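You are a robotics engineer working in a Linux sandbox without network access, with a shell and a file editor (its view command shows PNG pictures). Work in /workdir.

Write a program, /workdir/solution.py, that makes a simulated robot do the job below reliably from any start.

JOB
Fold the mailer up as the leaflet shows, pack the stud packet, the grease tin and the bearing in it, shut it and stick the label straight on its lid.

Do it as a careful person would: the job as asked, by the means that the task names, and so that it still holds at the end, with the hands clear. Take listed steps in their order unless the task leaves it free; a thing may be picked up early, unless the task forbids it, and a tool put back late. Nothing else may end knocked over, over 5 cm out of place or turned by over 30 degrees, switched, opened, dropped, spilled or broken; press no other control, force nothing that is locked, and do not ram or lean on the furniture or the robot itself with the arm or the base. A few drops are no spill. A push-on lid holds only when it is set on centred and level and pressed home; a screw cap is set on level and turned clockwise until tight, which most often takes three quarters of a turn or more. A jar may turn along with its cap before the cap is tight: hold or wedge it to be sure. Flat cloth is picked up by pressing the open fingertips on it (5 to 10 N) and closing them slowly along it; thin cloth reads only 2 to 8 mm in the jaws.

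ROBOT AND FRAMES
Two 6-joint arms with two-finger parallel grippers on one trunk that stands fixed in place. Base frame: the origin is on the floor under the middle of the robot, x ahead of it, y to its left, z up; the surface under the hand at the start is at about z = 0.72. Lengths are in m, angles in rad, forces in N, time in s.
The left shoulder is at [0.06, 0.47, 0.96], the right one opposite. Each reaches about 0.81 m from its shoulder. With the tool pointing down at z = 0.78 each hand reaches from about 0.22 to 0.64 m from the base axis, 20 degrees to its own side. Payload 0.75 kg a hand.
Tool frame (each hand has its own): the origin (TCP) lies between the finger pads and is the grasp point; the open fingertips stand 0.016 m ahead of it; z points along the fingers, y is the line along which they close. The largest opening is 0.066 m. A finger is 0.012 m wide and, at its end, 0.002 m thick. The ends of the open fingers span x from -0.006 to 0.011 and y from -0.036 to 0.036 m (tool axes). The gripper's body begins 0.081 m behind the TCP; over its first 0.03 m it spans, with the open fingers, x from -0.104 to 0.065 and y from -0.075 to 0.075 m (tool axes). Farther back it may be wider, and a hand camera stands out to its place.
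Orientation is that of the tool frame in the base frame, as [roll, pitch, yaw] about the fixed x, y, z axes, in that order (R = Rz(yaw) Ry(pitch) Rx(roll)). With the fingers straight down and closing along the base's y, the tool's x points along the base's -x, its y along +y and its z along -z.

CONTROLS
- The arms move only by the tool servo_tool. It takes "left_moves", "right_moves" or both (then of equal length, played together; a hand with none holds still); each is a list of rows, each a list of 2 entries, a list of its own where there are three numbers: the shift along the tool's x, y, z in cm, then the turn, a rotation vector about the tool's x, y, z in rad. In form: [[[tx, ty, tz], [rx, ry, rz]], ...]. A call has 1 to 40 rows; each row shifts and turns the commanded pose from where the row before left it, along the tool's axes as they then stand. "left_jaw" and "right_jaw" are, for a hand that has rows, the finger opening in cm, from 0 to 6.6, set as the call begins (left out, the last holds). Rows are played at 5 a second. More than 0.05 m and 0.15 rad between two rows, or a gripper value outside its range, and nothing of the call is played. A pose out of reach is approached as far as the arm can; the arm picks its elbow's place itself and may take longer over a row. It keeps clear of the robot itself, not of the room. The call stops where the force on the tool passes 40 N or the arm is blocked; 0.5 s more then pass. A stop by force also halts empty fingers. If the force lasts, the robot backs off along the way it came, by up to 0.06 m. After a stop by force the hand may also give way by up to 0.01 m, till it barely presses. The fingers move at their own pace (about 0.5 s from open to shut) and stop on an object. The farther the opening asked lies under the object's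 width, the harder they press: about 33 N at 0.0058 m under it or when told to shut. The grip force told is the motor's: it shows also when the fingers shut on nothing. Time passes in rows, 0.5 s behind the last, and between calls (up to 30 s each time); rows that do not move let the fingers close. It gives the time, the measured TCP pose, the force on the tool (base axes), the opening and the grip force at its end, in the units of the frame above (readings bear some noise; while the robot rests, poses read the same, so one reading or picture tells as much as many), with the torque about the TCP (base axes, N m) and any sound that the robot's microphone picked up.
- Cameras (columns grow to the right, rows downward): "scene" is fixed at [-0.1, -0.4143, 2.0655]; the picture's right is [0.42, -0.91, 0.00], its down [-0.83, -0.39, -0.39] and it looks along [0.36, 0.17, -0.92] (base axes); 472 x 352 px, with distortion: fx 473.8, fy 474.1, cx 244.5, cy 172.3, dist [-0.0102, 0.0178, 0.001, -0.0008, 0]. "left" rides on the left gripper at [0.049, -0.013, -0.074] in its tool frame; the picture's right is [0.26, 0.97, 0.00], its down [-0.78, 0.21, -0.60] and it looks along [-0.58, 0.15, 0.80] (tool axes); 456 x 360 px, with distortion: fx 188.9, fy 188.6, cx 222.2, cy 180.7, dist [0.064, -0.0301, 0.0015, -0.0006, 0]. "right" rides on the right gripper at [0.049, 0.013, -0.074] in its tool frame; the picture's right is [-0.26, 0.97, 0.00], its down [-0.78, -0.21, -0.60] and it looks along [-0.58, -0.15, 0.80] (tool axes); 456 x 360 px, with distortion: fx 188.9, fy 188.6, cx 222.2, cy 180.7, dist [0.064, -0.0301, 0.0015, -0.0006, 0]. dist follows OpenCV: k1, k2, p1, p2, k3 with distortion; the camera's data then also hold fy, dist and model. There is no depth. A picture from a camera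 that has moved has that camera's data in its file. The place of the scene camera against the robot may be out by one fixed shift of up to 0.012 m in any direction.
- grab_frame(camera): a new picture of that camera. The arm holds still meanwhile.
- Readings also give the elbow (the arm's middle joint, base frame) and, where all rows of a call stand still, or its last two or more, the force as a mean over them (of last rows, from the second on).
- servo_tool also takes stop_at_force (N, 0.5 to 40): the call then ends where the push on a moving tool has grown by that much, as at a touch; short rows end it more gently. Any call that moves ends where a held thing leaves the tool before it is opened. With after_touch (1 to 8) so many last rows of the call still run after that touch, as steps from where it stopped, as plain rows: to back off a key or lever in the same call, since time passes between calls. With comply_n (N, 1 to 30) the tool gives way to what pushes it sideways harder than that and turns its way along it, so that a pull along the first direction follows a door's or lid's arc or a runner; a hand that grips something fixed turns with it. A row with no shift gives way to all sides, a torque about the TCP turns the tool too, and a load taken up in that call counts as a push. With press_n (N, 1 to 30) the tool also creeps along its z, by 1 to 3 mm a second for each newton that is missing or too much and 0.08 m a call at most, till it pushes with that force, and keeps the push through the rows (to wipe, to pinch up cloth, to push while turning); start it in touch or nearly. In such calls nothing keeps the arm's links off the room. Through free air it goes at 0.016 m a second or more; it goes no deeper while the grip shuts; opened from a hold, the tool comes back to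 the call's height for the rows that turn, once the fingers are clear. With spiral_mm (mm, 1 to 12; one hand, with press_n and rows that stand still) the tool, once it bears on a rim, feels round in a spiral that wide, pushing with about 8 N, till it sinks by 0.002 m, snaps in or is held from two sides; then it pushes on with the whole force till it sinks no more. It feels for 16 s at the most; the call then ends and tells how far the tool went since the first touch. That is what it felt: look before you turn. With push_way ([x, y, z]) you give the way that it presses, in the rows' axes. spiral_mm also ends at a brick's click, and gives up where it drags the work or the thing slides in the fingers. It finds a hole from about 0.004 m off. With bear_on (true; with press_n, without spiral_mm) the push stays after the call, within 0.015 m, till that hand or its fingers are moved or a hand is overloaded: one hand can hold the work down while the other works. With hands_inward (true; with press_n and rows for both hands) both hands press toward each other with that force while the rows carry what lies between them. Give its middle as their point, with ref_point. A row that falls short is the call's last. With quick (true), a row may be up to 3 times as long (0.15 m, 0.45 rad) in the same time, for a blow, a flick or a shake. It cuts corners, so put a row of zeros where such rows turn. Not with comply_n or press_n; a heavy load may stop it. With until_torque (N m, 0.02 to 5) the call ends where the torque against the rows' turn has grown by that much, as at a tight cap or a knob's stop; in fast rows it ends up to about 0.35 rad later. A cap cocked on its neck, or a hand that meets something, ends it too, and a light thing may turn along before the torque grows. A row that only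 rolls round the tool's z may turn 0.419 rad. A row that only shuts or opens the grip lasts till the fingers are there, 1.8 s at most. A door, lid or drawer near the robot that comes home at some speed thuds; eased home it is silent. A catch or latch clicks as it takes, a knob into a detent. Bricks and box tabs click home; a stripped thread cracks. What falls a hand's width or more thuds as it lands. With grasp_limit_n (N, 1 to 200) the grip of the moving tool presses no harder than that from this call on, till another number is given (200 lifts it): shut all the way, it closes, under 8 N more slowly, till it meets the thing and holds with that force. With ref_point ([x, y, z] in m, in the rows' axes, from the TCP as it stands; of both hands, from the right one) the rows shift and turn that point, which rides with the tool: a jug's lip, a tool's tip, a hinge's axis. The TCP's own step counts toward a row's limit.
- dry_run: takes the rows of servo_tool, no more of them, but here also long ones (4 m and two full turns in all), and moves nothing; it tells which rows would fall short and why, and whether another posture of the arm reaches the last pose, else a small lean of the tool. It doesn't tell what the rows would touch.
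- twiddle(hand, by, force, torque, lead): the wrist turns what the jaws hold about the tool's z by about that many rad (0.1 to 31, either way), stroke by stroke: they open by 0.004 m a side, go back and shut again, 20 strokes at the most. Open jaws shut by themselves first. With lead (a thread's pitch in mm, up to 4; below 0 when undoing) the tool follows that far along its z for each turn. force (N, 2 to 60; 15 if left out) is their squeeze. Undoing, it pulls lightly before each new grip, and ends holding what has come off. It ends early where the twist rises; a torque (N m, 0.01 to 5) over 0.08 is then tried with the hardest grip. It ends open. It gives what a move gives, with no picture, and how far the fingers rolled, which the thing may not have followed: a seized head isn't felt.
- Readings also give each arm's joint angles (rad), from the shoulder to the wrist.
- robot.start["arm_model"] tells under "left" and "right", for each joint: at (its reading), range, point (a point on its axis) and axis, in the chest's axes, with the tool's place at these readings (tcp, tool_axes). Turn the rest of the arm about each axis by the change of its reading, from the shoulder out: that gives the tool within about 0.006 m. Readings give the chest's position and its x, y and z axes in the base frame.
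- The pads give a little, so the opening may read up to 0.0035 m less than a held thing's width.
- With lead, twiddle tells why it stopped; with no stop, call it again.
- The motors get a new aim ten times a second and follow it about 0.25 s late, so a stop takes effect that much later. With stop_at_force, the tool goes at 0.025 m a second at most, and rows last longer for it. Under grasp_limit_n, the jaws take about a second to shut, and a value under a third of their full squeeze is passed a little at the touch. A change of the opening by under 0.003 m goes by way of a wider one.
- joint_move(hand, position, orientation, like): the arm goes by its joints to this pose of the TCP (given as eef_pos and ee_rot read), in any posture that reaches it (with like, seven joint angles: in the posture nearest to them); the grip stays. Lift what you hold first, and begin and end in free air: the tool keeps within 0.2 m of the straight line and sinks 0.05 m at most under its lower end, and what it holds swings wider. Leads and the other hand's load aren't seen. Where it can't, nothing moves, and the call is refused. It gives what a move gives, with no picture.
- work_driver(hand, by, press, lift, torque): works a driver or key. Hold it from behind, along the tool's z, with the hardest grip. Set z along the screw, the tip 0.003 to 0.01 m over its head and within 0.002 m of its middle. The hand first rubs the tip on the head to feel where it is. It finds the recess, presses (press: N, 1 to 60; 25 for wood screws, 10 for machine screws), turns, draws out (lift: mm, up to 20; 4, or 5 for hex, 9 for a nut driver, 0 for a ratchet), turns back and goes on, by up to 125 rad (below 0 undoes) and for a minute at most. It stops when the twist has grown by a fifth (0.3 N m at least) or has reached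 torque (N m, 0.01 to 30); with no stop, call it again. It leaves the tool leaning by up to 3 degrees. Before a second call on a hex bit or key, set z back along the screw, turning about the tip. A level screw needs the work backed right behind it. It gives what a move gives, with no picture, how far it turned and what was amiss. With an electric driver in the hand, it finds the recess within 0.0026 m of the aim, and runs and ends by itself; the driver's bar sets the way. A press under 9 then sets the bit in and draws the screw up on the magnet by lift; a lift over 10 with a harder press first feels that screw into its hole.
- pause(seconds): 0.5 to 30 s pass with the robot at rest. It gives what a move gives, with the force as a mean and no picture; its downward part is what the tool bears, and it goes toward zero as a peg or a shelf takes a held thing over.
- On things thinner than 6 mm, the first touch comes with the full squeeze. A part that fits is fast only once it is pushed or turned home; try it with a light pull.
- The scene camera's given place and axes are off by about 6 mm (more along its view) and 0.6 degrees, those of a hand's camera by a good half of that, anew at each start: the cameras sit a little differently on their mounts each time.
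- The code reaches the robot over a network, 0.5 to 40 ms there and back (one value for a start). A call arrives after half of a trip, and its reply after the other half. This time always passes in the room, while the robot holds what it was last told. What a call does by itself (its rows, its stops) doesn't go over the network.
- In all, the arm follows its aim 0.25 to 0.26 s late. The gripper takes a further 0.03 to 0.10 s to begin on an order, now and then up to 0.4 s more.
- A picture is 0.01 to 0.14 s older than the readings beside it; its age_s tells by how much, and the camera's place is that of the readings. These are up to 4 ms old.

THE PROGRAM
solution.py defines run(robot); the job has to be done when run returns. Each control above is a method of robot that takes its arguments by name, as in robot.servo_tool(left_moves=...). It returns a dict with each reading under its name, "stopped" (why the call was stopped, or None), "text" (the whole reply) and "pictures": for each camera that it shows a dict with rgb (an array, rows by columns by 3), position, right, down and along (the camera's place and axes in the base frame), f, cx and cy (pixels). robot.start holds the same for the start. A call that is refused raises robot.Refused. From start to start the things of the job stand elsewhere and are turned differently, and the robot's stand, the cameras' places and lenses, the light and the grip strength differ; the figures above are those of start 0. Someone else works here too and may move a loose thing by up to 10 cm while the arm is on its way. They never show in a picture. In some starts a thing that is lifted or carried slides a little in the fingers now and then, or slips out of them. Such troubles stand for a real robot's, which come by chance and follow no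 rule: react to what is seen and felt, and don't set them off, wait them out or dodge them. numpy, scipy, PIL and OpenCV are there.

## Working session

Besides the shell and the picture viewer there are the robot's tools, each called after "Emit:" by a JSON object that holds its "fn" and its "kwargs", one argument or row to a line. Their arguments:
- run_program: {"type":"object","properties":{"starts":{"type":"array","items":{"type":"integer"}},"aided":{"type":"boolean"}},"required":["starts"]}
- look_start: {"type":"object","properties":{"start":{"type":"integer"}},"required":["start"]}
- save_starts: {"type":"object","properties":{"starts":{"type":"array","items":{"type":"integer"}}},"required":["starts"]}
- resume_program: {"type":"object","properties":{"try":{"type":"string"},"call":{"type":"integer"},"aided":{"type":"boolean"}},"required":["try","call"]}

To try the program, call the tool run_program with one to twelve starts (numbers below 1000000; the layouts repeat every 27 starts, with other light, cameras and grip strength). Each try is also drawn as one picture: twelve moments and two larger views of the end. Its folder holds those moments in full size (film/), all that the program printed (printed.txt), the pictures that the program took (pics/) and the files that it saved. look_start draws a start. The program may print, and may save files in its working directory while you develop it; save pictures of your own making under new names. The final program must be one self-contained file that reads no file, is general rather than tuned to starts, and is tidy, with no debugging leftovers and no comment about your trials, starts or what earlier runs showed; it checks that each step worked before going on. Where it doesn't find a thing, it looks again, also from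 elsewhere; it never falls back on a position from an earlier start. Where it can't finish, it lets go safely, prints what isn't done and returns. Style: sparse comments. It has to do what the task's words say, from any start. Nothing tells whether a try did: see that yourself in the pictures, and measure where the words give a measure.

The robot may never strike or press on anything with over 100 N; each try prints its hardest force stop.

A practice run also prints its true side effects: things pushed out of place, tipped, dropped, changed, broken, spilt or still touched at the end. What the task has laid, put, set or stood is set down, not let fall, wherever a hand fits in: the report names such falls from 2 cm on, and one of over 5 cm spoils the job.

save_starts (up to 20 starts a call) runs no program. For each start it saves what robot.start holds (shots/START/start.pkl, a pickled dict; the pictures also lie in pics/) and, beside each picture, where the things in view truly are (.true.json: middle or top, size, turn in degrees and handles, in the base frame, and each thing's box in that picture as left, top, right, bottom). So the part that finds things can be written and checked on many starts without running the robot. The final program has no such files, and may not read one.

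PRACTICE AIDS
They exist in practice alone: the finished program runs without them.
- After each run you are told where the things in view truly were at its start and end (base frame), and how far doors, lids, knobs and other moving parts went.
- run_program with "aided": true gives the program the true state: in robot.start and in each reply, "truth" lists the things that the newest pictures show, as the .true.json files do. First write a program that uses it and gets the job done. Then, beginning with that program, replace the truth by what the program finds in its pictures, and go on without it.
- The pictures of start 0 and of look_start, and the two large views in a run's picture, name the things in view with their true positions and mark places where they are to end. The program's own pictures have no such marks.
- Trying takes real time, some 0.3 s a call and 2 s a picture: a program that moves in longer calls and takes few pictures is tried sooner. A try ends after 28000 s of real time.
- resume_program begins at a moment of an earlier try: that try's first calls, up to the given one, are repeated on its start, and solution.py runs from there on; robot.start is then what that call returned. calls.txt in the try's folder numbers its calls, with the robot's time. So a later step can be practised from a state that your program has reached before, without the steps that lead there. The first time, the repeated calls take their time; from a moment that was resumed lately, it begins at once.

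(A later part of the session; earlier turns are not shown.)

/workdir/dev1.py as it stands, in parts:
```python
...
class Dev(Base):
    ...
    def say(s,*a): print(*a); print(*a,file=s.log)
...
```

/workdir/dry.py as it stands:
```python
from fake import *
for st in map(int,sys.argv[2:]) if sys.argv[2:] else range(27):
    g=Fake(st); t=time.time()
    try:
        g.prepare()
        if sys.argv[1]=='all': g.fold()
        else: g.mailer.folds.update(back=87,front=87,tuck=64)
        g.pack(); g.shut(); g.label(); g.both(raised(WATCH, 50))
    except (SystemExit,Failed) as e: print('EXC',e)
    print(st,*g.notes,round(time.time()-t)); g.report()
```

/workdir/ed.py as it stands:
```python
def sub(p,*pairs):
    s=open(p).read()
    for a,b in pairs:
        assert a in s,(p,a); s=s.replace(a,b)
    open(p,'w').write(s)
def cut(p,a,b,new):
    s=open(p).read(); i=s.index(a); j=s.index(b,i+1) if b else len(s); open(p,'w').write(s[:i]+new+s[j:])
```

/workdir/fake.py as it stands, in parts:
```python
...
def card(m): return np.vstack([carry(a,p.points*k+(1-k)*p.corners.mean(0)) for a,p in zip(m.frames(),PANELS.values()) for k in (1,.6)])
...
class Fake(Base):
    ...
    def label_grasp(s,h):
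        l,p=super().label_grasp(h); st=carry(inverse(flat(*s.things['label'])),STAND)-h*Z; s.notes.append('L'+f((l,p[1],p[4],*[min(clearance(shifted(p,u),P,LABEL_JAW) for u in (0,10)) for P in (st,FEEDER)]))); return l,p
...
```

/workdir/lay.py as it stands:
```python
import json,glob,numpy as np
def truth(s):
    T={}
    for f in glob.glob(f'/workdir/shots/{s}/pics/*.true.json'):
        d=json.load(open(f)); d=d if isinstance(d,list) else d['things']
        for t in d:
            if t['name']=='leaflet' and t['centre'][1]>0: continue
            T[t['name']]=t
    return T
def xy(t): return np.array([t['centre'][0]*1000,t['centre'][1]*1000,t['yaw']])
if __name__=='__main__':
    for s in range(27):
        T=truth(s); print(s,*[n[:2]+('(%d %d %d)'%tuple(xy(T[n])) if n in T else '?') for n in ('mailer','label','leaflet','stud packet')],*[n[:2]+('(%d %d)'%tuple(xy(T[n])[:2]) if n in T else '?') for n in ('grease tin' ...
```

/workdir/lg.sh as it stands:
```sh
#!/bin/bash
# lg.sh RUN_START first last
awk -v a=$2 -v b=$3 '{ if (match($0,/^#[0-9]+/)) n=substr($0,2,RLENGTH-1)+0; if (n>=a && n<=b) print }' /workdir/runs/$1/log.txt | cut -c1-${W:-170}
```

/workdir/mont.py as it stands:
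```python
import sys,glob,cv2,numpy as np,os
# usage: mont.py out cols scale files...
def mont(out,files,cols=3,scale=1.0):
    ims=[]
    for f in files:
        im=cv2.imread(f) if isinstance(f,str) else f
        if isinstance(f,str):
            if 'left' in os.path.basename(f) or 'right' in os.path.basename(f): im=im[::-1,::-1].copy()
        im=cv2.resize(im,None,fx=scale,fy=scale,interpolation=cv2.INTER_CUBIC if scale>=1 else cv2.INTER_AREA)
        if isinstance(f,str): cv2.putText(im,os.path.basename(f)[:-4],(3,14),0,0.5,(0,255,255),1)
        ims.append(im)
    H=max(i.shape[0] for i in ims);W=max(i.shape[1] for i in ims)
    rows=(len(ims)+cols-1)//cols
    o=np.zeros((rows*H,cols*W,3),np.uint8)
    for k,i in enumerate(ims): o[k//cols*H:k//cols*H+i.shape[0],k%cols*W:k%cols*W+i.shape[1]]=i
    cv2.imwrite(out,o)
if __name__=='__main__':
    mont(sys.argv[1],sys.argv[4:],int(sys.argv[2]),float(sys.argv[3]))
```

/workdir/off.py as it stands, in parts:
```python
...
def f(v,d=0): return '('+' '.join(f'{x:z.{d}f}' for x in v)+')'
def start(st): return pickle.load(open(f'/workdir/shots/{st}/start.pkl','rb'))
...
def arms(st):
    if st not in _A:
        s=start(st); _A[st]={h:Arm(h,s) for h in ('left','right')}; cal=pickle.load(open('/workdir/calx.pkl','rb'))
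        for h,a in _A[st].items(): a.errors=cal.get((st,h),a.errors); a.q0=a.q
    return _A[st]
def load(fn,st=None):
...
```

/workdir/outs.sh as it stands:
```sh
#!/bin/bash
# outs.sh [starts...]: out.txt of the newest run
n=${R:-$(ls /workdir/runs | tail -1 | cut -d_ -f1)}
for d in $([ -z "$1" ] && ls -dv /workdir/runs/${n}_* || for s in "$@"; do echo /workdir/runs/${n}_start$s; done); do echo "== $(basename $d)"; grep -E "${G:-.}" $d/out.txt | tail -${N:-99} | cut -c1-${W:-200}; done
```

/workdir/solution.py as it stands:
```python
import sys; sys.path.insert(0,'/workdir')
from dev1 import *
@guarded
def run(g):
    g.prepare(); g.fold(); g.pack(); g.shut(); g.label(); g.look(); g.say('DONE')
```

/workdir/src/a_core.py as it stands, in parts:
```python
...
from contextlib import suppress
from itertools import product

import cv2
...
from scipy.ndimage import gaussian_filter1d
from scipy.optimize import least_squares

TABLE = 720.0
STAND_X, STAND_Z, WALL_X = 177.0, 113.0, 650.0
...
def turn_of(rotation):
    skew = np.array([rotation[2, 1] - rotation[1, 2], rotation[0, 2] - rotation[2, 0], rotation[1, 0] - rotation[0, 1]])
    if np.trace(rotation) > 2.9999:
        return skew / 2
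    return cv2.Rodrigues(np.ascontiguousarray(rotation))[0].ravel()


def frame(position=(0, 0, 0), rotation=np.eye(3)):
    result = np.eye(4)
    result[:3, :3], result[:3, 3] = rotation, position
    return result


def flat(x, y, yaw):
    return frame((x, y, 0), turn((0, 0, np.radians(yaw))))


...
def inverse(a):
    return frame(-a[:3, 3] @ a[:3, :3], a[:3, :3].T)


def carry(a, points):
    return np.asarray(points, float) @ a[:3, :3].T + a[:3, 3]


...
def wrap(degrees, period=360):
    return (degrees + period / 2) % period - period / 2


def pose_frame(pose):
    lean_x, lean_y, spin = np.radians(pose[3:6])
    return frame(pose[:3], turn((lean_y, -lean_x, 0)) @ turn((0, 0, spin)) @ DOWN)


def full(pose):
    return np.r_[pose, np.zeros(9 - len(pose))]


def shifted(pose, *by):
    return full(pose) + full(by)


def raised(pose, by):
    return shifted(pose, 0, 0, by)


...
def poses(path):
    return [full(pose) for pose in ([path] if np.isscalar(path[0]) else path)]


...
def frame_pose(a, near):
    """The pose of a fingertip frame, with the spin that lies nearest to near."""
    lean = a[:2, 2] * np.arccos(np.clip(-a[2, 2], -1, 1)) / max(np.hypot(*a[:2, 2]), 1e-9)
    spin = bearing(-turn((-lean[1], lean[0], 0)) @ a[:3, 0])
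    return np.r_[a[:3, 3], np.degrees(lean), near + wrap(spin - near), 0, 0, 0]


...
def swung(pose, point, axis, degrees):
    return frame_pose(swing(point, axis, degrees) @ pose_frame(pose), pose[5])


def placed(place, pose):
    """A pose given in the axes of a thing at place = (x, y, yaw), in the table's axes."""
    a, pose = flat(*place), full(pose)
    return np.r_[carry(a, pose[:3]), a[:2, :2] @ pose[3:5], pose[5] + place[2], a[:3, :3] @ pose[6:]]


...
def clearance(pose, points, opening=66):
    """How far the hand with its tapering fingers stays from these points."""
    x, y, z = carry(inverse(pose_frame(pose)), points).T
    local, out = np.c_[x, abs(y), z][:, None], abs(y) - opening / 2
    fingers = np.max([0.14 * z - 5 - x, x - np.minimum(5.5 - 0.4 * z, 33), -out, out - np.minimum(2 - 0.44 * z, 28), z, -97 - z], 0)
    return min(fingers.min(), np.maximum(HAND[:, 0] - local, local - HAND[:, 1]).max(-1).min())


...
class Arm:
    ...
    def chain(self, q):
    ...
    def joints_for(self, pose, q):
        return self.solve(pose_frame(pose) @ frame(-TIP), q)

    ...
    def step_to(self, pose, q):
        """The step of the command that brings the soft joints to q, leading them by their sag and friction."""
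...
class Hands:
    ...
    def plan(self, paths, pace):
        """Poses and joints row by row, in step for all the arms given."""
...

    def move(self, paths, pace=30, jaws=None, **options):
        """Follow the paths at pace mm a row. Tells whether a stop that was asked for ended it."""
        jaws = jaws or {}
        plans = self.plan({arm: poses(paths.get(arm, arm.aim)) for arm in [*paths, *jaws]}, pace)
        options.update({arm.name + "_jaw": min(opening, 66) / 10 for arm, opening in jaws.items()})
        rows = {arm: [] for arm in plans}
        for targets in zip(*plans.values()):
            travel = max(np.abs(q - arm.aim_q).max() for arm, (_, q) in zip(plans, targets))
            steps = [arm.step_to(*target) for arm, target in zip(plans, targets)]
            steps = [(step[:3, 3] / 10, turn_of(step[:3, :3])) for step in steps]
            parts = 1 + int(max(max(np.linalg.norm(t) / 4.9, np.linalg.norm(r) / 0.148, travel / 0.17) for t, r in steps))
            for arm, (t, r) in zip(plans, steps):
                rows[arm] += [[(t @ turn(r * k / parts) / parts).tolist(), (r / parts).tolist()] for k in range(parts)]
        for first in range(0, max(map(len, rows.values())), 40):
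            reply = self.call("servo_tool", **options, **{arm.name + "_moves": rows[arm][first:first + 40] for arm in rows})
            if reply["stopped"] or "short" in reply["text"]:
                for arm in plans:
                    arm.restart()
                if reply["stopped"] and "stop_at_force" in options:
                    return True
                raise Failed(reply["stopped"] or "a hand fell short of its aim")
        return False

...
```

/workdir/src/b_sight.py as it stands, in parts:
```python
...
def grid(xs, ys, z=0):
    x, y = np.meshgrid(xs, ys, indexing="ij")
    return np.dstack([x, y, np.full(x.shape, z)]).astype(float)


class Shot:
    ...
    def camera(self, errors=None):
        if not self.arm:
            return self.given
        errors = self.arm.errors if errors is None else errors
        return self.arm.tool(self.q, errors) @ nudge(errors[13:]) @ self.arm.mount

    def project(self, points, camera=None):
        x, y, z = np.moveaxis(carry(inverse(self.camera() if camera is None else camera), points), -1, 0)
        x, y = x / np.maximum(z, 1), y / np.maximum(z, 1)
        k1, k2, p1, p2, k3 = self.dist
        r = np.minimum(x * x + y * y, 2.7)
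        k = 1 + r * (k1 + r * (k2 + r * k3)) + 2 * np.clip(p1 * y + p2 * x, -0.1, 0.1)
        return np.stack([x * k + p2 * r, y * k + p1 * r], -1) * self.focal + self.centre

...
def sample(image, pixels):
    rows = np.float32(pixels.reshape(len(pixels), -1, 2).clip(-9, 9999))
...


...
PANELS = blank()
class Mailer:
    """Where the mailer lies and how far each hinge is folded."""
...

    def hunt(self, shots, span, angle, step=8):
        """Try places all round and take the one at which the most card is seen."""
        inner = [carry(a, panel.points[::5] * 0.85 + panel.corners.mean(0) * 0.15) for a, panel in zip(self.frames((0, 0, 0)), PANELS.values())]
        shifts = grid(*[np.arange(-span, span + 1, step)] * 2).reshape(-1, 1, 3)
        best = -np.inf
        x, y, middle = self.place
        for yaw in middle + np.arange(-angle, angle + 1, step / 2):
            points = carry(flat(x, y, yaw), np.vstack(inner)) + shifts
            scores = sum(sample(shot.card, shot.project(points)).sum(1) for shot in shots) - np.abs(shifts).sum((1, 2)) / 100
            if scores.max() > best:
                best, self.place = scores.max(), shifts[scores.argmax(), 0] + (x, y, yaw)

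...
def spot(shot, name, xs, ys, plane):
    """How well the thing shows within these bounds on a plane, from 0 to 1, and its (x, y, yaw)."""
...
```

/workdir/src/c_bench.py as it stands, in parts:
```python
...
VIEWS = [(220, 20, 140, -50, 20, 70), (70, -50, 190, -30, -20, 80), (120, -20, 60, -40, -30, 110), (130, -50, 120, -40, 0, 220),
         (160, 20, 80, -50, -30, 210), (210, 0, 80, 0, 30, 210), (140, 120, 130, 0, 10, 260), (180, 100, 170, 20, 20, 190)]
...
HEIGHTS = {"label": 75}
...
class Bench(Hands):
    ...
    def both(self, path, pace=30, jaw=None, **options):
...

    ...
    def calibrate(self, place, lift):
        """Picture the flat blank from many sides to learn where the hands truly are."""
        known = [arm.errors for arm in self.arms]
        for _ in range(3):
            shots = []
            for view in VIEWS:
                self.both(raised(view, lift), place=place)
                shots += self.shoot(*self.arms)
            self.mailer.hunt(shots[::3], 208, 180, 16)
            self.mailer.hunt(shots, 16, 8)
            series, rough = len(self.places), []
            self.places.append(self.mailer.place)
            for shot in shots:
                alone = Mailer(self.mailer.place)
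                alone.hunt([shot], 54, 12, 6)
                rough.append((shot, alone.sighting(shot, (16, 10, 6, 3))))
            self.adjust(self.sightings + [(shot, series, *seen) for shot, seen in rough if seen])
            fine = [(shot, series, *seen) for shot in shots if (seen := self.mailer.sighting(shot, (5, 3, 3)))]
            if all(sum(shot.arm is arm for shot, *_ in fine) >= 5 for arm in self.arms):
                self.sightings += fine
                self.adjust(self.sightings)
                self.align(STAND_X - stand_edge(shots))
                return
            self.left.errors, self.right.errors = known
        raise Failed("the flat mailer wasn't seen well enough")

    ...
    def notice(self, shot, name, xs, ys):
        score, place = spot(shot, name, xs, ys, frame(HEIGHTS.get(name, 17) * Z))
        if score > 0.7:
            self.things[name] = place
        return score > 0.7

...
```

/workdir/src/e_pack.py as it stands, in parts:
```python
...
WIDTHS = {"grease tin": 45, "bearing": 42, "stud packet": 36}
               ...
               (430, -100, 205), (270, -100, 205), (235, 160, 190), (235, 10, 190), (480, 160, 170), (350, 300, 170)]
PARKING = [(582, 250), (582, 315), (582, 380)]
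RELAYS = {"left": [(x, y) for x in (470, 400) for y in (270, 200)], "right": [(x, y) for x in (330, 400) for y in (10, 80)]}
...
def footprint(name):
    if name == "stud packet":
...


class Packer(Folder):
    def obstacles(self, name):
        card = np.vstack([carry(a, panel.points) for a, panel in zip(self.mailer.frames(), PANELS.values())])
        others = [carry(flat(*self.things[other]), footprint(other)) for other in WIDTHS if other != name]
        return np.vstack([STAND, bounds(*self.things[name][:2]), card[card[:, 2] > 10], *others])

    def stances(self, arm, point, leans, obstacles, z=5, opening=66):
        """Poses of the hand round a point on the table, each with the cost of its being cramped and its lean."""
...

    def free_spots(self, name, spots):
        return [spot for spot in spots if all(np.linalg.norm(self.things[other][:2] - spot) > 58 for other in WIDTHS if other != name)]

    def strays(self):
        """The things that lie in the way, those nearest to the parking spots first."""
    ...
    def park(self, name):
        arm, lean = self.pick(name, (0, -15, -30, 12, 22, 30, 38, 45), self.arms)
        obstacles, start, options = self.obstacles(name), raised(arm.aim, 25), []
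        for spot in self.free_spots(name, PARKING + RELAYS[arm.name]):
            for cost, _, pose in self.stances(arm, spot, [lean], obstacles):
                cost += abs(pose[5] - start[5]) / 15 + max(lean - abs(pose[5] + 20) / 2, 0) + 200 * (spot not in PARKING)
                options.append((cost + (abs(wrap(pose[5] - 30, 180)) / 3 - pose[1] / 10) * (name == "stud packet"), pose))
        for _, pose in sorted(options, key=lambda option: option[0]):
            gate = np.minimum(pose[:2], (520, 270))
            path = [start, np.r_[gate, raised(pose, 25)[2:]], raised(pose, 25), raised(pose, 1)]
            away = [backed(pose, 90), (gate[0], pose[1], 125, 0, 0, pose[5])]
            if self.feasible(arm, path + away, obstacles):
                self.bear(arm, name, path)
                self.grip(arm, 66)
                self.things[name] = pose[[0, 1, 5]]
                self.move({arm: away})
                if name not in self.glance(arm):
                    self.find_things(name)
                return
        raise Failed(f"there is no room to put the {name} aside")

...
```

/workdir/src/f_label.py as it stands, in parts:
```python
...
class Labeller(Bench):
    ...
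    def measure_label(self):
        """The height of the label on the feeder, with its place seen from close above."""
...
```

```bash
cd /workdir && cat > t_hunt.py <<'E'
from off import *
import lay,time
runs={}
for d in sorted(glob.glob('runs/0[67]*')):
    p=sorted(glob.glob(d+'/pics/*.png'))
    if len(p)>19 and os.path.basename(p[3])<'010' and d>'runs/061': runs[int(d.split('start')[1])]=p[3:19]
def locate(m,shots,slack):
    inner=np.vstack([panel.points[::5]*.85+panel.corners.mean(0)*.15 for panel in PANELS.values()])
    step=8; xs,ys=np.arange(-100,800,step),np.arange(-700,500,step); table=grid(xs,ys)
    maps=[sample(s.card,s.project(table)) for s in shots]
    out=[]
    for yaw in range(-180,180,6):
        k=np.zeros((81,81),np.float32)
        for p in PANELS.values(): cv2.fillConvexPoly(k,np.int32((carry(flat(0,0,yaw),p.corners)[:,1::-1]/step+40)*8),1,shift=3)
        k=2*k-cv2.dilate(k,np.ones((13,13)))
        sc=[cv2.filter2D(a,-1,k,borderType=0) for a in maps]
        t=sum(cv2.dilate(a,np.ones((slack,slack)))+a/10 for a in sc)
        out.append((t.max(),*table.reshape(-1,3)[t.argmax(),:2],yaw))
    return np.array(out)
for st,p in sorted(runs.items()):
    for a in arms(st).values(): a.errors=0*SPREAD
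    shots=[load(x,st) for x in p]; T=lay.xy(lay.truth(st)['mailer']); m=Mailer((330,-100,-90)); m.hunt(shots[::3],208,180,16); o=[f(wrap(m.place-T))]
    for slack in (1,9):
        t=time.time(); r=locate(m,shots,slack); near=np.abs(wrap(r[:,3]-T[2]))<25; b=r[r[:,0].argmax()]
        o+=[f(wrap(b[1:]-T)),round(r[~near,0].max()/r[near,0].max(),2)]
    print(st,*o,round(time.time()-t,1))
E
python3 t_hunt.py
```

```text
0 (-3 14 3) (-1 14 -3) 0.8 (-1 14 -3) 0.8 1.1
1 (3 19 2) (5 19 0) 0.88 (-3 11 0) 0.85 1.1
3 (0 -12 2) (2 -4 4) 0.84 (2 4 -2) 0.83 1.1
4 (-6 3 0) (-4 3 0) 0.86 (-4 11 0) 0.84 1.1
5 (18 21 -3) (4 5 -3) 0.83 (4 5 -3) 0.8 1.1
7 (-11 6 0) (-1 -18 6) 0.83 (-1 -10 6) 0.82 1.3
8 (-11 -6 2) (-1 -6 0) 0.84 (7 2 0) 0.82 1.3
9 (63 48 -106) (17 -8 6) 0.88 (9 0 6) 0.86 1.4
14 (-4 -12 1) (-10 4 1) 0.89 (-2 -4 1) 0.83 1.4
18 (-8 -22 0) (10 -22 2) 0.85 (10 -22 2) 0.81 1.5
20 (2 -7 4) (4 1 4) 0.85 (4 1 4) 0.83 1.6
21 (-8 7 1) (10 7 1) 0.83 (10 7 1) 0.82 1.6
24 (-5 23 -5) (5 31 -7) 0.88 (5 15 -1) 0.86 1.3
25 (5 4 3) (-1 4 1) 0.79 (-1 4 1) 0.79 1.5
```

```bash
cd /workdir && python3 - <<'E'
from ed import *
sub('src/b_sight.py',("""    def hunt(self,""",'''    def locate(self, shots):
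        """Find the flat blank anywhere on the table, with some slack for each picture."""
        step, rim, best = 8, 40, -np.inf
        table = grid(range(-100, 800, step), range(-700, 500, step))
        maps = [sample(shot.card, shot.project(table)) for shot in shots]
        for yaw in range(-180, 180, 6):
            shape = np.zeros((2 * rim + 1,) * 2, np.float32)
            for panel in PANELS.values():
                cv2.fillConvexPoly(shape, np.int32(carry(flat(0, 0, yaw), panel.corners)[:, 1::-1] / step + rim + 0.5), 1)
            shape = 2 * shape - cv2.dilate(shape, np.ones((13, 13)))
            scores = [cv2.filter2D(seen, -1, shape, borderType=cv2.BORDER_CONSTANT) for seen in maps]
            scores = sum(cv2.dilate(score, np.ones((9, 9))) + score / 10 for score in scores)
            if scores.max() > best:
                best, self.place = scores.max(), table.reshape(-1, 3)[scores.argmax()] + yaw * Z

    def hunt(self,'''))
sub('src/c_bench.py',("""            self.mailer.hunt(shots[::3], 208, 180, 16)
            self.mailer.hunt(shots, 16, 8)
""","""            self.mailer.locate(shots)
"""),("""        for _ in range(3):
            shots = []
            for view in VIEWS:
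                self.both(raised(view, lift), place=place)""","""        for higher in (0, 25, 50):
            shots = []
            for view in VIEWS:
                self.both(raised(view, lift + higher), place=place)"""))
E
cat runs/076_start4/out.txt | head -20; head -12 runs/076_start5/out.txt; grep -m12 -A1 "notice stud" runs/076_start5/log.txt | cut -c1-130 | tail -24
```

```text
cal (336.5 -70.5 -77.5) gauge (0.5 0.5)
  parked#57 stud packet (579 380 220)
  parked#73 grease tin (580 248 0)
  parked#89 bearing (468 268 0)
  parked#105 bearing (470 270 0)
  parked#121 bearing (467 272 0)
  parked#137 bearing (468 268 0)
  parked#153 bearing (472 268 0)
  parked#169 bearing (468 268 0)
  parked#185 bearing (468 268 0)
  parked#201 bearing (470 270 0)
  parked#217 bearing (467 268 0)
  parked#233 bearing (468 270 0)
EXC Failed('there is no room to fold the mailer') [('run', 5), ('prepare', 9), ('clear_table', 167)]
cal (391.0 -95.6 -123.4) gauge (-1.0 -6.6)
  parked#60 grease tin (584 380 0)
  parked#76 bearing (580 315 0)
  again#89 stud packet (582 -12 4)
  again#102 stud packet (582 -12 4)
  again#115 stud packet (582 -12 4)
  again#128 stud packet (579 -14 4)
  again#141 stud packet (579 -14 4)
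  again#154 stud packet (582 -12 4)
  again#161 stud packet (567 -12 4)
RECOVER#161 Failed("the stud packet isn't where it was seen") ['clear_table:163', 'park:95', 'park:137', 'pick:107']
  again#191 stud packet (578 -12 0)
--
notice stud packet (578 -12 4) (-4 -3 0) (0.89)
#93 L(-169 93 22) e(-1 0 2) F(-3 -7 2) M(0 0 0) 
--
notice stud packet (570 -12 4) (-12 -3 0) (0.87)
#96 L(-168 104 5) e(-1 0 2) F(-1 -8 2) M(0 0 0) 
--
notice stud packet (582 -12 4) (0 -3 0) (0.87)
  again#102 stud packet (582 -12 4)
--
notice stud packet (578 -12 4) (-4 -3 0) (0.89)
#106 L(-169 93 22) e(0 0 2) F(-1 -8 3) M(0 0 0) 
--
notice stud packet (570 -12 4) (-12 -3 0) (0.88)
#109 L(-168 104 5) e(1 0 0) F(-2 -9 3) M(0 0 0) 
--
notice stud packet (582 -12 4) (0 -3 0) (0.86)
  again#115 stud packet (582 -12 4)
--
notice stud packet (578 -12 4) (-4 -3 0) (0.90)
#119 L(-169 93 22) e(-1 1 1) F(-2 -7 2) M(0 0 0) 
--
notice stud packet (574 -12 4) (-7 -3 0) (0.88)
#122 L(-171 107 5) e(-1 2 1) F(-2 -9 3) M(0 0 0) 
```

```bash
cd /workdir && python3 - <<'E'
from ed import *
sub('src/c_bench.py',("""        score, place = spot(shot, name, xs, ys, frame(HEIGHTS.get(name, 17) * Z))
        if score > 0.7:
            self.things[name] = place
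""",'''        """Note where a thing shows. A grazing view counts only if it shows the thing clearly elsewhere."""
        height = HEIGHTS.get(name, 17)
        score, place = spot(shot, name, xs, ys, frame(height * Z))
        ray = shot.camera()[:3, 3] - (*place[:2], height)
        slant = np.hypot(*ray[:2]) / ray[2]
        if score > 0.7 and (slant < 1.5 or np.linalg.norm((place - self.things.get(name, 0))[:2]) > 3 + 5 * slant):
            self.things[name] = place
'''))
sub('src/e_pack.py',("PARKING = [(582, 250), (582, 315), (582, 380)]","PARKING = [(582, y) for y in range(245, 390, 14)]"),
("""    def free_spots(self, name, spots):
        return [spot for spot in spots if all(np.linalg.norm(self.things[other][:2] - spot) > 58 for other in WIDTHS if other != name)]

""",""),
("""        for spot in self.free_spots(name, PARKING + RELAYS[arm.name]):
            for cost, _, pose in self.stances(arm, spot, [lean], obstacles):
                cost += abs(pose[5] - start[5]) / 15 + max(lean - abs(pose[5] + 20) / 2, 0) + 200 * (spot not in PARKING)
                options.append((cost + (abs(wrap(pose[5] - 30, 180)) / 3 - pose[1] / 10) * (name == "stud packet"), pose))
""","""        for spot in PARKING + RELAYS[arm.name]:
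            for cost, _, pose in self.stances(arm, spot, [lean], obstacles):
                cost += abs(pose[5] - start[5]) / 15 + max(lean - abs(pose[5] + 20) / 2, 0) + (-spot[1] / 2 if spot in PARKING else 200)
                if cdist(carry(flat(*pose[[0, 1, 5]]), footprint(name)), self.neighbours(name)).min() > 11:
                    options.append((cost + abs(wrap(pose[5] - 30, 180)) / 3 * (name == "stud packet"), pose))
"""),
("""    def obstacles(self, name):
""","""    def neighbours(self, name):
        return np.vstack([carry(flat(*self.things[other]), footprint(other)) for other in WIDTHS if other != name])

    def obstacles(self, name):
"""),
("""        others = [carry(flat(*self.things[other]), footprint(other)) for other in WIDTHS if other != name]
""",""),("card[card[:, 2] > 10], *others])","card[card[:, 2] > 10], self.neighbours(name)])"))
sub('src/a_core.py',("from scipy.optimize import least_squares\n","from scipy.optimize import least_squares\nfrom scipy.spatial.distance import cdist\n"))
E
./lg.sh 076_start1 655 676 | cut -c1-150; python3 dry.py no 1 14 18 24| grep "L("; ls runs/076_start1/pics | tail -14 | tr '\n' ' '; ls runs/076_start1/film
```

```text
#656 R(488 -139 150) e(2 4 0) F(-1 4 0) M(1 0 1) 
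#657 R(488 -139 150) e(2 4 -1) F(-1 3 0) M(1 0 1) 
notice label (238 -436 -126) (-8 7 -2) (0.84)
#659 R(499 -173 92) e(5 5 14) F(2 2 2) o18 M(1 0 1) 
  !#659 m can: row 16 (row 16: the arm would meet the robot's body; short by 0.007 m and 0.0 rad)
right joints allow a turn about the tool's z of: [0.349, -1.
RECOVER#659 Failed('a hand fell short of its aim') ['lay_label:63', 'peel:43']
#660 L(-189 0 150) e(2 3 5) F(0 1 0) M(1 0 1) 
#661 R(503 -168 106) e(-1 0 0) F(-1 -1 0) o32 M(1 0 1) 
#662 L(-207 0 197) e(2 1 3) F(1 0 -2) M(1 0 1) 
#663 L(-207 0 240) e(2 0 4) F(0 0 -1) M(1 0 1) 
#664 M(1 0 1) 
#665 R(538 -162 142) e(0 -1 0) F(0 -2 -3) o32 M(1 0 1) 
#666 R(538 -162 192) e(0 -2 0) F(-1 -1 -2) o32 M(1 0 1) 
#667 M(1 0 1) 
#668 L(-10 0 140) e(-1 2 1) F(-4 -4 -1) M(1 0 1) 
#669 L(-10 0 140) e(-1 2 1) F(-4 -4 0) M(1 0 1) 
label#670 None la(496 -133 75 -33) [0.795, 0.796]
#671 R(487 -143 150) e(1 0 -1) F(1 1 3) M(1 0 1) 
#672 R(487 -143 150) e(1 0 -1) F(0 1 2) M(1 0 1) 
notice label (237 -436 -126) (-9 6 -2) (0.84)
#674 R(499 -173 92) e(1 1 16) F(2 1 2) o18 M(1 0 1) 
  !#674 m can: row 15 (row 15: the arm would meet the robot's body; short by 0.006 m and 0.0 rad)
right joints allow a turn about the tool's z of: [0.349, -1.
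RECOVER#674 Failed('a hand fell short of its aim') ['lay_label:63', 'peel:43']
#675 L(-10 0 140) e(-1 2 1) F(-3 -2 0) M(1 0 1) 
#676 R(500 -172 108) e(0 0 0) F(-1 -1 0) o33 M(1 0 1) 
1 grl(0 -35) >(385 -149) bel(-15 -172) >(329 -135) stl(0 -152) >(259 -142) grl(-15 -129) bel(-15 -125) stl(-15 -142) L(30 -30 -29 2 2) 13
14 grl(0 2) >(385 -149) bel(0 -150) >(329 -135) stl(0 -34) >(259 -142) grl(-15 -129) bel(-15 -125) stl(-15 -142) L(30 -32 -21 7 5) 11
18 grl(0 66) >(385 -149) stl(-15 -173) >(315 -147) bel(22 -143) >(245 -63) grl(-8 -129) bel(-15 -123) stl(-8 -147) L(30 -30 -21 6 4) 11
24 bel(22 2) >(371 59) grl(0 57) >(315 -137) stl(22 -151) >(245 47) grl(-15 -127) bel(-8 -141) stl(-15 -133) L(35 -32 -25 5 3) 12
711_right.json 711_right.png 714_right.json 714_right.png 726_left.json 726_left.png 729_right.json 729_right.png 741_left.json 741_left.png 745_right.json 745_right.png 757_left.json 757_left.png 00_0s.png
01_51s.png
02_90s.png
03_133s.png
04_191s.png
05_267s.png
06_433s.png
07_606s.png
08_787s.png
09_923s.png
10_1088s.png
11_1239s.png
```

```bash
cd /workdir && cat > t_lab.py <<'E'
from fake import *
def parts(pose,points,opening):
    x, y, z = carry(inverse(pose_frame(pose)), points).T
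    local, out = np.c_[x, abs(y), z][:, None], abs(y) - opening / 2
    fingers = np.max([0.14 * z - 5 - x, x - np.minimum(5.5 - 0.4 * z, 33), -out, out - np.minimum(2 - 0.44 * z, 28), z, -97 - z], 0)
    return f([fingers.min(), *np.maximum(HAND[:, 0] - local, local - HAND[:, 1]).max(-1).min(0)],1)
FINE=np.vstack([grid([x], np.arange(-700, -300, 2), z)[0] for x, z in [(STAND_X - 3 * k, STAND_Z) for k in range(30)] + [(STAND_X, z) for z in range(53,113,3)]])
for st in (1,3,14,18,24):
    g=Fake(st); g.things['label']=L=lay.xy(g.T['label']); lean,p=g.label_grasp(75)
    print(st,f(L),lean,f(p[:6]),*[parts(placed(L,shifted(p,u,0,75+z)),FINE,18) for u,z in ((10,0),(10,23),(10,30))], parts(placed(L,swung(raised(p,90),raised(p,90)[:3],V,50-lean)),FINE,0))
E
python3 t_lab.py; python3 lay.py | awk '{print $1,$5,$6,$7}' | tr '\n' ';'; grep -E "^(659|674)" runs/076_start1/calls.txt | cut -c1-200; python3 mont.py /tmp/m.png 2 1.3 runs/076_start1/pics/714_right.png runs/076_start1/pics/745_right.png
```

```text
1 (251 -434 -124) 30 (16 -30 1 -27 -29 98) (0.8 3.7 20.9 27.1 34.5) (10.6 18.8 36.0 41.8 49.3) (13.2 22.9 40.1 46.3 53.8) (2.4 -1.8 13.1 25.7 19.9)
3 (250 -481 -111) 30 (16 -32 1 -29 -21 95) (3.8 9.0 22.5 29.9 38.8) (12.3 24.4 38.3 44.7 54.4) (14.9 29.2 42.9 49.5 59.5) (4.3 6.9 14.1 30.3 22.5)
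14 (236 -539 -98) 30 (16 -32 1 -29 -21 95) (7.1 18.3 23.6 34.9 41.7) (11.7 28.6 39.5 46.2 57.8) (13.2 33.3 44.7 50.9 62.5) (7.1 19.0 14.6 35.5 24.8)
18 (233 -448 -99) 30 (16 -30 1 -29 -21 95) (4.9 15.9 23.0 33.1 41.1) (9.8 27.8 38.9 45.5 57.0) (11.5 32.5 44.1 50.2 61.7) (5.1 16.4 14.2 33.5 24.3)
24 (221 -482 -93) 35 (16 -32 1 -33 -25 98) (4.7 20.6 19.1 33.8 35.6) (5.0 21.9 34.6 40.9 51.6) (5.1 26.3 39.4 46.1 56.1) (5.2 21.1 14.9 34.1 25.4)
0 la(340 -428 -114);1 la(251 -434 -124);2 la(411 -496 -84);3 la(250 -481 -111);4 la(331 -430 -107);5 la(344 -453 -81);6 la(251 -509 -72);7 la(351 -337 -102);8 la(352 -443 -72);9 la(357 -501 -96);10 la(326 -479 -84);11 la(310 -472 -117);12 la(362 -467 -79);13 la(421 -383 -94);14 la(236 -539 -98);15 la(295 -486 -88);16 la(362 -501 -84);17 la(313 -519 -108);18 la(233 -448 -99);19 la(381 -372 -126);20 la(380 -383 -105);21 la(228 -466 -53);22 la(275 -468 -79);23 la(339 -402 -120);24 la(221 -482 -93);25 la(389 -446 -71);26 la(287 -480 -115);659 1184.4 s servo_tool
674 1206.0 s servo_tool
```

View /tmp/m.png

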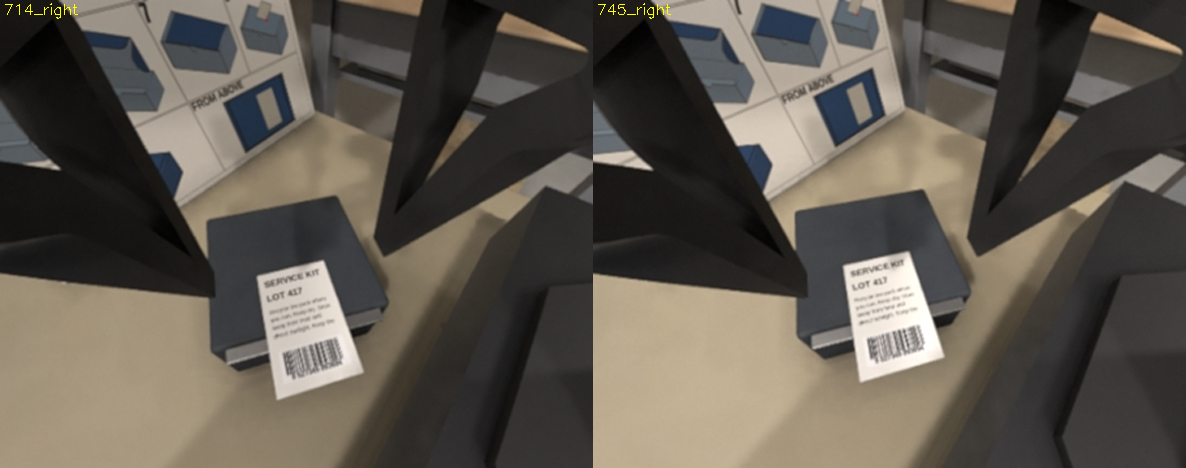

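```bash
cd /workdir && cat >> t_lab.py <<'E'
print()
for run in ('076_start1','076_start14','076_start18','073_start24'):
    st=int(run.split('start')[1]); g=Fake(st)
    d=pickle.load(open(sorted(glob.glob(f'runs/{run}/ck_*'))[-1],'rb'))[0]; a=d['right']
    L=lay.xy(g.T['label'])+(*d['G'],0); g.things['label']=L; lean,p=g.label_grasp(75); o=[]
    for u,z in ((10,0),(10,23)):
        P=placed(L,shifted(p,u,0,75+z)); q=a.q
        for pp in np.linspace(a.aim,P,12): q,_=a.joints_for(pp,q)
        R=frame_pose(a.chain(q+a.sag(q,np.zeros(3)))[0]@frame(TIP),P[5]); o+=[parts(R,FINE,18)]
    print(run,f(L),f((R-P)[:6]),*o,f(np.degrees(q)))
E
python3 t_lab.py | tail -4
```

```text
076_start1 (246 -443 -124) (13 -6 -2 1 -2 0) (6.5 7.6 23.3 31.4 37.8) (16.8 22.5 39.1 44.7 53.6) (-31 5 148 31 59 -28)
076_start14 (245 -538 -98) (-5 1 11 -2 2 1) (3.3 13.7 18.8 32.4 31.9) (11.9 17.6 35.5 41.1 48.7) (-52 14 133 17 75 -61)
076_start18 (223 -445 -99) (5 -12 -2 2 -2 0) (6.5 18.9 24.4 34.5 43.8) (8.1 30.6 40.6 46.8 59.5) (-27 8 144 16 65 -37)
073_start24 (219 -486 -93) (14 -4 2 4 1 -3) (10.0 22.6 21.8 37.9 37.7) (13.5 24.3 37.3 43.9 54.0) (-38 11 139 15 69 -50)
```

```bash
cd /workdir && ls runs/076_start1/ck* | tail -1; cat > t_lab2.py <<'E'
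from fake import *
for st in (1,3,14,18,24,26,21,6):
    g=Fake(st); L=lay.xy(g.T['label'])-(4,0,0)
    stand = carry(inverse(flat(*L)), STAND) - 75 * Z; stand=stand[np.abs(stand).max(1) < 200]; print(st,end=' ')
    for lean in (50,45,40,35,30):
        o=[]
        for yaw,angle,v in product(range(0,55,5),range(0,30,5),(-28,-30,-32)):
            if yaw+angle>50: continue
            sq=full((16,v,1,-lean,0,90)); p=swung(swung(sq,sq[:3],pose_frame(sq)[:3,1],angle),sq[:3],Z,yaw)
            r=[min(clearance(shifted(p,u),P,18) for u in (0,10)) for P in (stand,FEEDER)]; o.append((min(r[0]-4,r[1]),yaw,angle,v,*r))
        print(lean,f(max(o)[1:]),end=' ')
    print()
E
python3 t_lab2.py
```

```text
runs/076_start1/ck_0655_look.pkl
1 50 (30 10 -32 3 -3) 45 (40 0 -32 3 -1) 40 (25 15 -32 4 0) 35 (45 0 -32 10 1) 30 (25 15 -32 6 2) 
3 50 (20 5 -32 2 -1) 45 (25 5 -32 8 0) 40 (25 5 -32 8 1) 35 (20 10 -32 8 2) 30 (30 0 -32 9 3) 
14 50 (15 5 -30 3 -1) 45 (25 0 -32 4 0) 40 (15 10 -32 8 2) 35 (15 10 -32 9 3) 30 (5 20 -32 9 4) 
18 50 (15 10 -32 3 -2) 45 (25 5 -32 4 0) 40 (20 10 -32 6 1) 35 (15 15 -32 8 2) 30 (5 20 -30 7 3) 
24 50 (5 20 -30 3 -2) 45 (5 20 -30 3 -1) 40 (5 20 -28 5 0) 35 (5 20 -28 5 1) 30 (0 25 -28 5 2) 
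26 50 (0 10 -30 5 1) 45 (0 10 -32 9 4) 40 (0 10 -32 11 6) 35 (0 10 -32 13 7) 30 (0 10 -32 15 8) 
21 50 (0 0 -32 18 8) 45 (0 0 -32 19 9) 40 (0 0 -32 18 10) 35 (0 0 -32 15 10) 30 (0 5 -32 14 10) 
6 50 (0 5 -32 14 5) 45 (0 5 -32 16 6) 40 (0 0 -32 12 10) 35 (0 0 -32 15 10) 30 (0 0 -32 18 11) 
```

```bash
cd /workdir && python3 - <<'E'
from ed import *
sub('src/a_core.py',("from itertools import product\n","from copy import copy\nfrom itertools import product\n"),
("""    def move(self, paths""",'''    def admits(self, arm, path):
        """Whether the robot would follow this path without meeting its own body."""
        twin = copy(arm)
        steps = [twin.step_to(*target) for target in self.plan({arm: poses(path)}, 60)[arm]]
        rows = [[(step[:3, 3] / 10).tolist(), turn_of(step[:3, :3]).tolist()] for step in steps]
        self.said = self.robot.dry_run(**{arm.name + "_moves": rows})
        return "short by" not in self.said["text"]

    def move(self, paths'''))
E
cat > solution.py <<'E'
import sys; sys.path.insert(0,'/workdir')
from dev1 import *
@guarded
def run(g):
    g.load('076_start1',655); h=g.measure_label(); L=g.things['label']; g.say(f(L),h); shown=set()
    for lean in (45,40,35,30,25):
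        o=[]
        for yaw,angle in ((0,28),(15,20),(25,15),(30,0),(35,10),(45,0),(55,0)):
            sq=full((16,-32,1+h,-lean,0,90)); p=swung(swung(sq,sq[:3],pose_frame(sq)[:3,1],angle),sq[:3],Z,yaw)
            ok=g.admits(g.right,[placed(L,x) for x in (shifted(p,10,0,16),shifted(p,10),p)]); t=g.said['text']
            o.append(f'{yaw}/{angle}:'+('ok' if ok else ','.join(re.findall(r'short by 0.0(\d+)',t))))
            if ok not in shown: shown.add(ok); g.say(list(g.said),t[:500])
        g.say(lean,*o)
E
```

```text
(no output)
```

Emit:
{"fn": "resume_program", "kwargs": {
  "try": "076_start1",
  "call": 655,
  "aided": true
}}

```text
start 1: the program ran to its end; ended at 1182 s after 38 calls; force stops 0; side effects: none; picture: runs/077_start1/film.png
truly, at the start (base frame, m): mailer middle [0.423, -0.119, 0.721], turned 144.0 degrees; stud packet middle [0.329, 0.122, 0.728], turned 27.0 degrees; mailer inside top [0.421, -0.122, 0.723], turned 144.0 degrees; grease tin middle [0.534, 0.143, 0.728], turned 141.0 degrees; bearing middle [0.527, 0.051, 0.728], turned 105.0 degrees; label middle [0.251, -0.434, 0.795], turned -124.0 degrees; mailer left back ear middle [0.463, -0.247, 0.721], turned to 0.0 degrees (shut 90.0, open 0.0); mailer left lid wing middle [0.409, -0.309, 0.721], turned to 0.0 degrees (shut 90.0, open 0.0); mailer left wall top middle [0.547, -0.208, 0.721], turned to -0.0 degrees (shut 90.0, open 0.0); mailer left outer wall middle [0.52, -0.188, 0.721], turned to -0.0 degrees (shut 90.0, open 0.0); mailer left inner wall middle [0.574, -0.227, 0.721], turned to -0.0 degrees (shut 90.0, open 0.0); mailer back wall middle [0.375, -0.185, 0.721], turned to -0.0 degrees (shut 90.0, open 0.0); mailer lid middle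 [0.328, -0.251, 0.721], turned to -0.0 degrees (shut 90.0, open 0.0); leaflet middle [0.553, -0.529, 0.863], turned -87.0 degrees; mailer tuck flap middle [0.284, -0.313, 0.721], turned to -0.0 degrees (shut 90.0, open 0.0); mailer left front ear middle [0.558, -0.116, 0.721], turned to -0.0 degrees (shut 90.0, open 0.0)
truly, at the end (base frame, m): mailer middle [0.393, 0.06, 0.721], turned -91.0 degrees; stud packet middle [0.391, 0.089, 0.731], turned -1.0 degrees; mailer inside top [0.397, 0.06, 0.723], turned -91.0 degrees; grease tin middle [0.42, 0.035, 0.731], turned 102.0 degrees; bearing middle [0.372, 0.039, 0.731], turned -74.0 degrees; label middle [0.251, -0.434, 0.795], turned -124.0 degrees; label feeder middle [0.289, -0.459, 0.757], turned -124.0 degrees; mailer left wall top middle [0.394, 0.145, 0.782], turned to 91.6 degrees (shut 90.0, open 0.0); mailer left outer wall middle [0.394, 0.149, 0.752], turned to 89.5 degrees (shut 90.0, open 0.0); mailer left lid wing middle [0.395, 0.135, 0.758], turned to 95.1 degrees (shut 90.0, open 0.0); mailer left inner wall middle [0.394, 0.142, 0.753], turned to 87.7 degrees (shut 90.0, open 0.0); mailer left back ear middle [0.422, 0.145, 0.75], turned to 89.5 degrees (shut 90.0, open 0.0); staking punch middle [0.393, 0.436, 0.757], turned -90.0 degrees; mailer lid middle [0.393, 0.06, 0.78], turned to 91.4 degrees (shut 90.0, open 0.0); mailer back wall middle [0.444, 0.06, 0.752], turned to 91.3 degrees (shut 90.0, open 0.0); mailer tuck flap middle [0.344, 0.061, 0.751], turned to 88.1 degrees (shut 90.0, open 0.0)
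truly, parts that move: mailer left back ear turns from 90 (shut) to 0 (open) degrees: 0 at the start, -3.9 to 159.8 on the way, 89.5 at the end; mailer left lid wing turns from 90 (shut) to 0 (open) degrees: 0 at the start, -16 to 172 on the way, 95.1 at the end; mailer left wall top turns from 90 (shut) to 0 (open) degrees: -0 at the start, -0.9 to 94.9 on the way, 91.6 at the end; mailer left outer wall turns from 90 (shut) to 0 (open) degrees: -0 at the start, -0.1 to 90.5 on the way, 89.5 at the end; mailer left inner wall turns from 90 (shut) to 0 (open) degrees: -0 at the start, -0 to 107.1 on the way, 87.7 at the end; mailer back wall turns from 90 (shut) to 0 (open) degrees: -0 at the start, -0.1 to 91.3 on the way, 91.3 at the end; mailer lid turns from 90 (shut) to 0 (open) degrees: -0 at the start, -2.9 to 91.4 on the way, 91.4 at the end; mailer tuck flap turns from 90 (shut) to 0 (open) degrees: -0 at the start, -0.1 to 121.8 on the way, 88.1 at the end
```

```bash
cd /workdir && W=600 ./outs.sh
```

```text
== 077_start1
(239 -437 -126) 75.24973481553849
['stopped', 'text', 'right hand would fall short', 'truth', 'pictures'] right hand would fall short: row 8, 9, 10 (row 8: the arm would meet the robot's body; short by 0.009 m and 0.087 rad; no clear posture reaches the last pose from here; it does with the tool turned by [-0.087, 0.157, 0.192] rad about the base axes)
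['stopped', 'text', 'every row is in reach', 'truth', 'pictures'] every row is in reach
45 0/28:09 15/20:12 25/15:08 30/0:05 35/10:ok 45/0:17 55/0:ok
40 0/28:04 15/20:ok 25/15:06 30/0:1 35/10:07 45/0:19 55/0:ok
35 0/28:1 15/20:06 25/15:ok 30/0:1 35/10:04 45/0:19 55/0:ok
30 0/28:06 15/20:ok 25/15:ok 30/0:07 35/10:ok 45/0:17 55/0:07
25 0/28:19 15/20:ok 25/15:ok 30/0:04 35/10:ok 45/0:17 55/0:1
```

```bash
cd /workdir && cat > solution.py <<'E'
import sys; sys.path.insert(0,'/workdir')
from dev1 import *
@guarded
def run(g):
    g.load('076_start1',655); h=g.measure_label(); L=g.things['label']; g.say(f(L),h); shown=set()
    for lean in (50,45,40,35,30):
        o=[]
        for yaw,angle in ((0,28),(15,20),(25,15),(30,0),(35,10),(45,0),(55,0)):
            sq=full((16,-32,1+h,-lean,0,90)); p=swung(swung(sq,sq[:3],pose_frame(sq)[:3,1],angle),sq[:3],Z,yaw)
            path=[placed(L,shifted(p,10,0,z)) for z in range(60,-11,-5)]; n=len(g.plan({g.right:poses(path)},60)[g.right])
            g.admits(g.right,path); t=g.said['text']; m=re.search(r'short: row ([\d, ]+)',t); bad=[int(x) for x in m[1].split(',')] if m else []
            o.append(''.join('x' if k in bad else '.' for k in range(n-14,n+1)))
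            if m and len(shown)<3 and yaw in (0,45): shown.add(t); g.say(t[:300])
        g.say(lean,*o)
E
```

```text
(no output)
```

Emit:
{"fn": "resume_program", "kwargs": {
  "try": "076_start1",
  "call": 655
}}

```text
start 1: the program ran to its end; ended at 1183 s after 38 calls; force stops 0; side effects: none; picture: runs/078_start1/film.png
truly, at the start (base frame, m): mailer middle [0.423, -0.119, 0.721], turned 144.0 degrees; stud packet middle [0.329, 0.122, 0.728], turned 27.0 degrees; mailer inside top [0.421, -0.122, 0.723], turned 144.0 degrees; grease tin middle [0.534, 0.143, 0.728], turned 141.0 degrees; bearing middle [0.527, 0.051, 0.728], turned 105.0 degrees; label middle [0.251, -0.434, 0.795], turned -124.0 degrees; mailer left back ear middle [0.463, -0.247, 0.721], turned to 0.0 degrees (shut 90.0, open 0.0); mailer left lid wing middle [0.409, -0.309, 0.721], turned to 0.0 degrees (shut 90.0, open 0.0); mailer left wall top middle [0.547, -0.208, 0.721], turned to -0.0 degrees (shut 90.0, open 0.0); mailer left outer wall middle [0.52, -0.188, 0.721], turned to -0.0 degrees (shut 90.0, open 0.0); mailer left inner wall middle [0.574, -0.227, 0.721], turned to -0.0 degrees (shut 90.0, open 0.0); mailer back wall middle [0.375, -0.185, 0.721], turned to -0.0 degrees (shut 90.0, open 0.0); mailer lid middle [0.328, -0.251, 0.721], turned to -0.0 degrees (shut 90.0, open 0.0); leaflet middle [0.553, -0.529, 0.863], turned -87.0 degrees; mailer tuck flap middle [0.284, -0.313, 0.721], turned to -0.0 degrees (shut 90.0, open 0.0); mailer left front ear middle [0.558, -0.116, 0.721], turned to -0.0 degrees (shut 90.0, open 0.0)
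truly, at the end (base frame, m): label middle [0.251, -0.434, 0.795], turned -124.0 degrees; label feeder middle [0.289, -0.459, 0.757], turned -124.0 degrees; mailer left wall top middle [0.394, 0.145, 0.782], turned to 91.6 degrees (shut 90.0, open 0.0); mailer left outer wall middle [0.394, 0.149, 0.752], turned to 89.5 degrees (shut 90.0, open 0.0); mailer left lid wing middle [0.395, 0.135, 0.758], turned to 95.1 degrees (shut 90.0, open 0.0); mailer left inner wall middle [0.394, 0.142, 0.753], turned to 87.7 degrees (shut 90.0, open 0.0); mailer lid middle [0.393, 0.06, 0.78], turned to 91.4 degrees (shut 90.0, open 0.0); mailer back wall middle [0.444, 0.06, 0.752], turned to 91.3 degrees (shut 90.0, open 0.0); mailer front wall middle [0.34, 0.061, 0.752], turned to 87.0 degrees (shut 90.0, open 0.0); mailer right wall top middle [0.392, -0.025, 0.782], turned to 91.2 degrees (shut 90.0, open 0.0); mailer right inner wall middle [0.392, -0.021, 0.753], turned to 88.1 degrees (shut 90.0, open 0.0); leaflet middle [0.553, -0.529, 0.863], turned -87.0 degrees; mailer right outer wall middle [0.392, -0.028, 0.752], turned to 89.5 degrees (shut 90.0, open 0.0)
truly, parts that move: mailer left back ear turns from 90 (shut) to 0 (open) degrees: 0 at the start, 0 to 0 on the way, 0 at the end; mailer left lid wing turns from 90 (shut) to 0 (open) degrees: 0 at the start, 0 to 95.1 on the way, 95.1 at the end; mailer left wall top turns from 90 (shut) to 0 (open) degrees: -0 at the start, -0 to 91.6 on the way, 91.6 at the end; mailer left outer wall turns from 90 (shut) to 0 (open) degrees: -0 at the start, -0 to 89.5 on the way, 89.5 at the end; mailer left inner wall turns from 90 (shut) to 0 (open) degrees: -0 at the start, -0 to 87.7 on the way, 87.7 at the end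; mailer back wall turns from 90 (shut) to 0 (open) degrees: -0 at the start, -0 to 91.3 on the way, 91.3 at the end; mailer lid turns from 90 (shut) to 0 (open) degrees: -0 at the start, -0 to 91.4 on the way, 91.4 at the end; mailer tuck flap turns from 90 (shut) to 0 (open) degrees: -0 at the start, -0 to -0 on the way, -0 at the end
```

```bash
cd /workdir && W=600 ./outs.sh
```

```text
== 078_start1
(239 -437 -126) 75.14022138924692
right hand would fall short: row 10, 11, 12, 13, 14, 15, 16, 17, 18, 19, 20, 21, 22, 23 (row 10: the arm would meet the robot's body; short by 0.004 m and 0.0 rad; no clear posture reaches the last pose from here; it does with the tool turned by [-0.209, 0.297, 0.384] rad about the base axes)
right hand would fall short: row 19, 20, 22, 23, 24, 25 (row 19: the arm would meet the robot's body; short by 0.005 m and 0.0 rad; no clear posture reaches the last pose from here; it does with the tool turned by [-0.209, 0.087, 0.14] rad about the base axes)
50 .xxxxxxxxxxxxxx ...xxxxxxxxxxxx ..........xxxxx ..xxxxxxxxxxxxx ............... ........xx.xxxx ...............
right hand would fall short: row 10, 12, 13, 14, 15, 16, 17, 18, 19, 20, 21, 22, 23 (row 10: the arm would meet the robot's body; short by 0.004 m and 0.0 rad; no clear posture reaches the last pose from here; it does with the tool turned by [-0.087, 0.157, 0.192] rad about the base axes)
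45 .x.xxxxxxxxxxxx .....xxxxxxxxxx ..........xxxxx ...xxxxxxxxxxxx ...........xx.x ........xxxxx.x ...............
40 .x...xxxxxxxxxx .......xxxxxx.. ...........xxx. ....xxxxxxxxxxx ...........xxxx ........xxxxxxx ...............
35 ...xxxx...xxxxx .........xxxxx. .............xx .....xxxxxxxxxx .............xx ........xxxxxxx ............xxx
30 ....xxx...xxxxx ..............x ............... .......xxxxxxxx .............xx .........xxxxxx ............xxx
```

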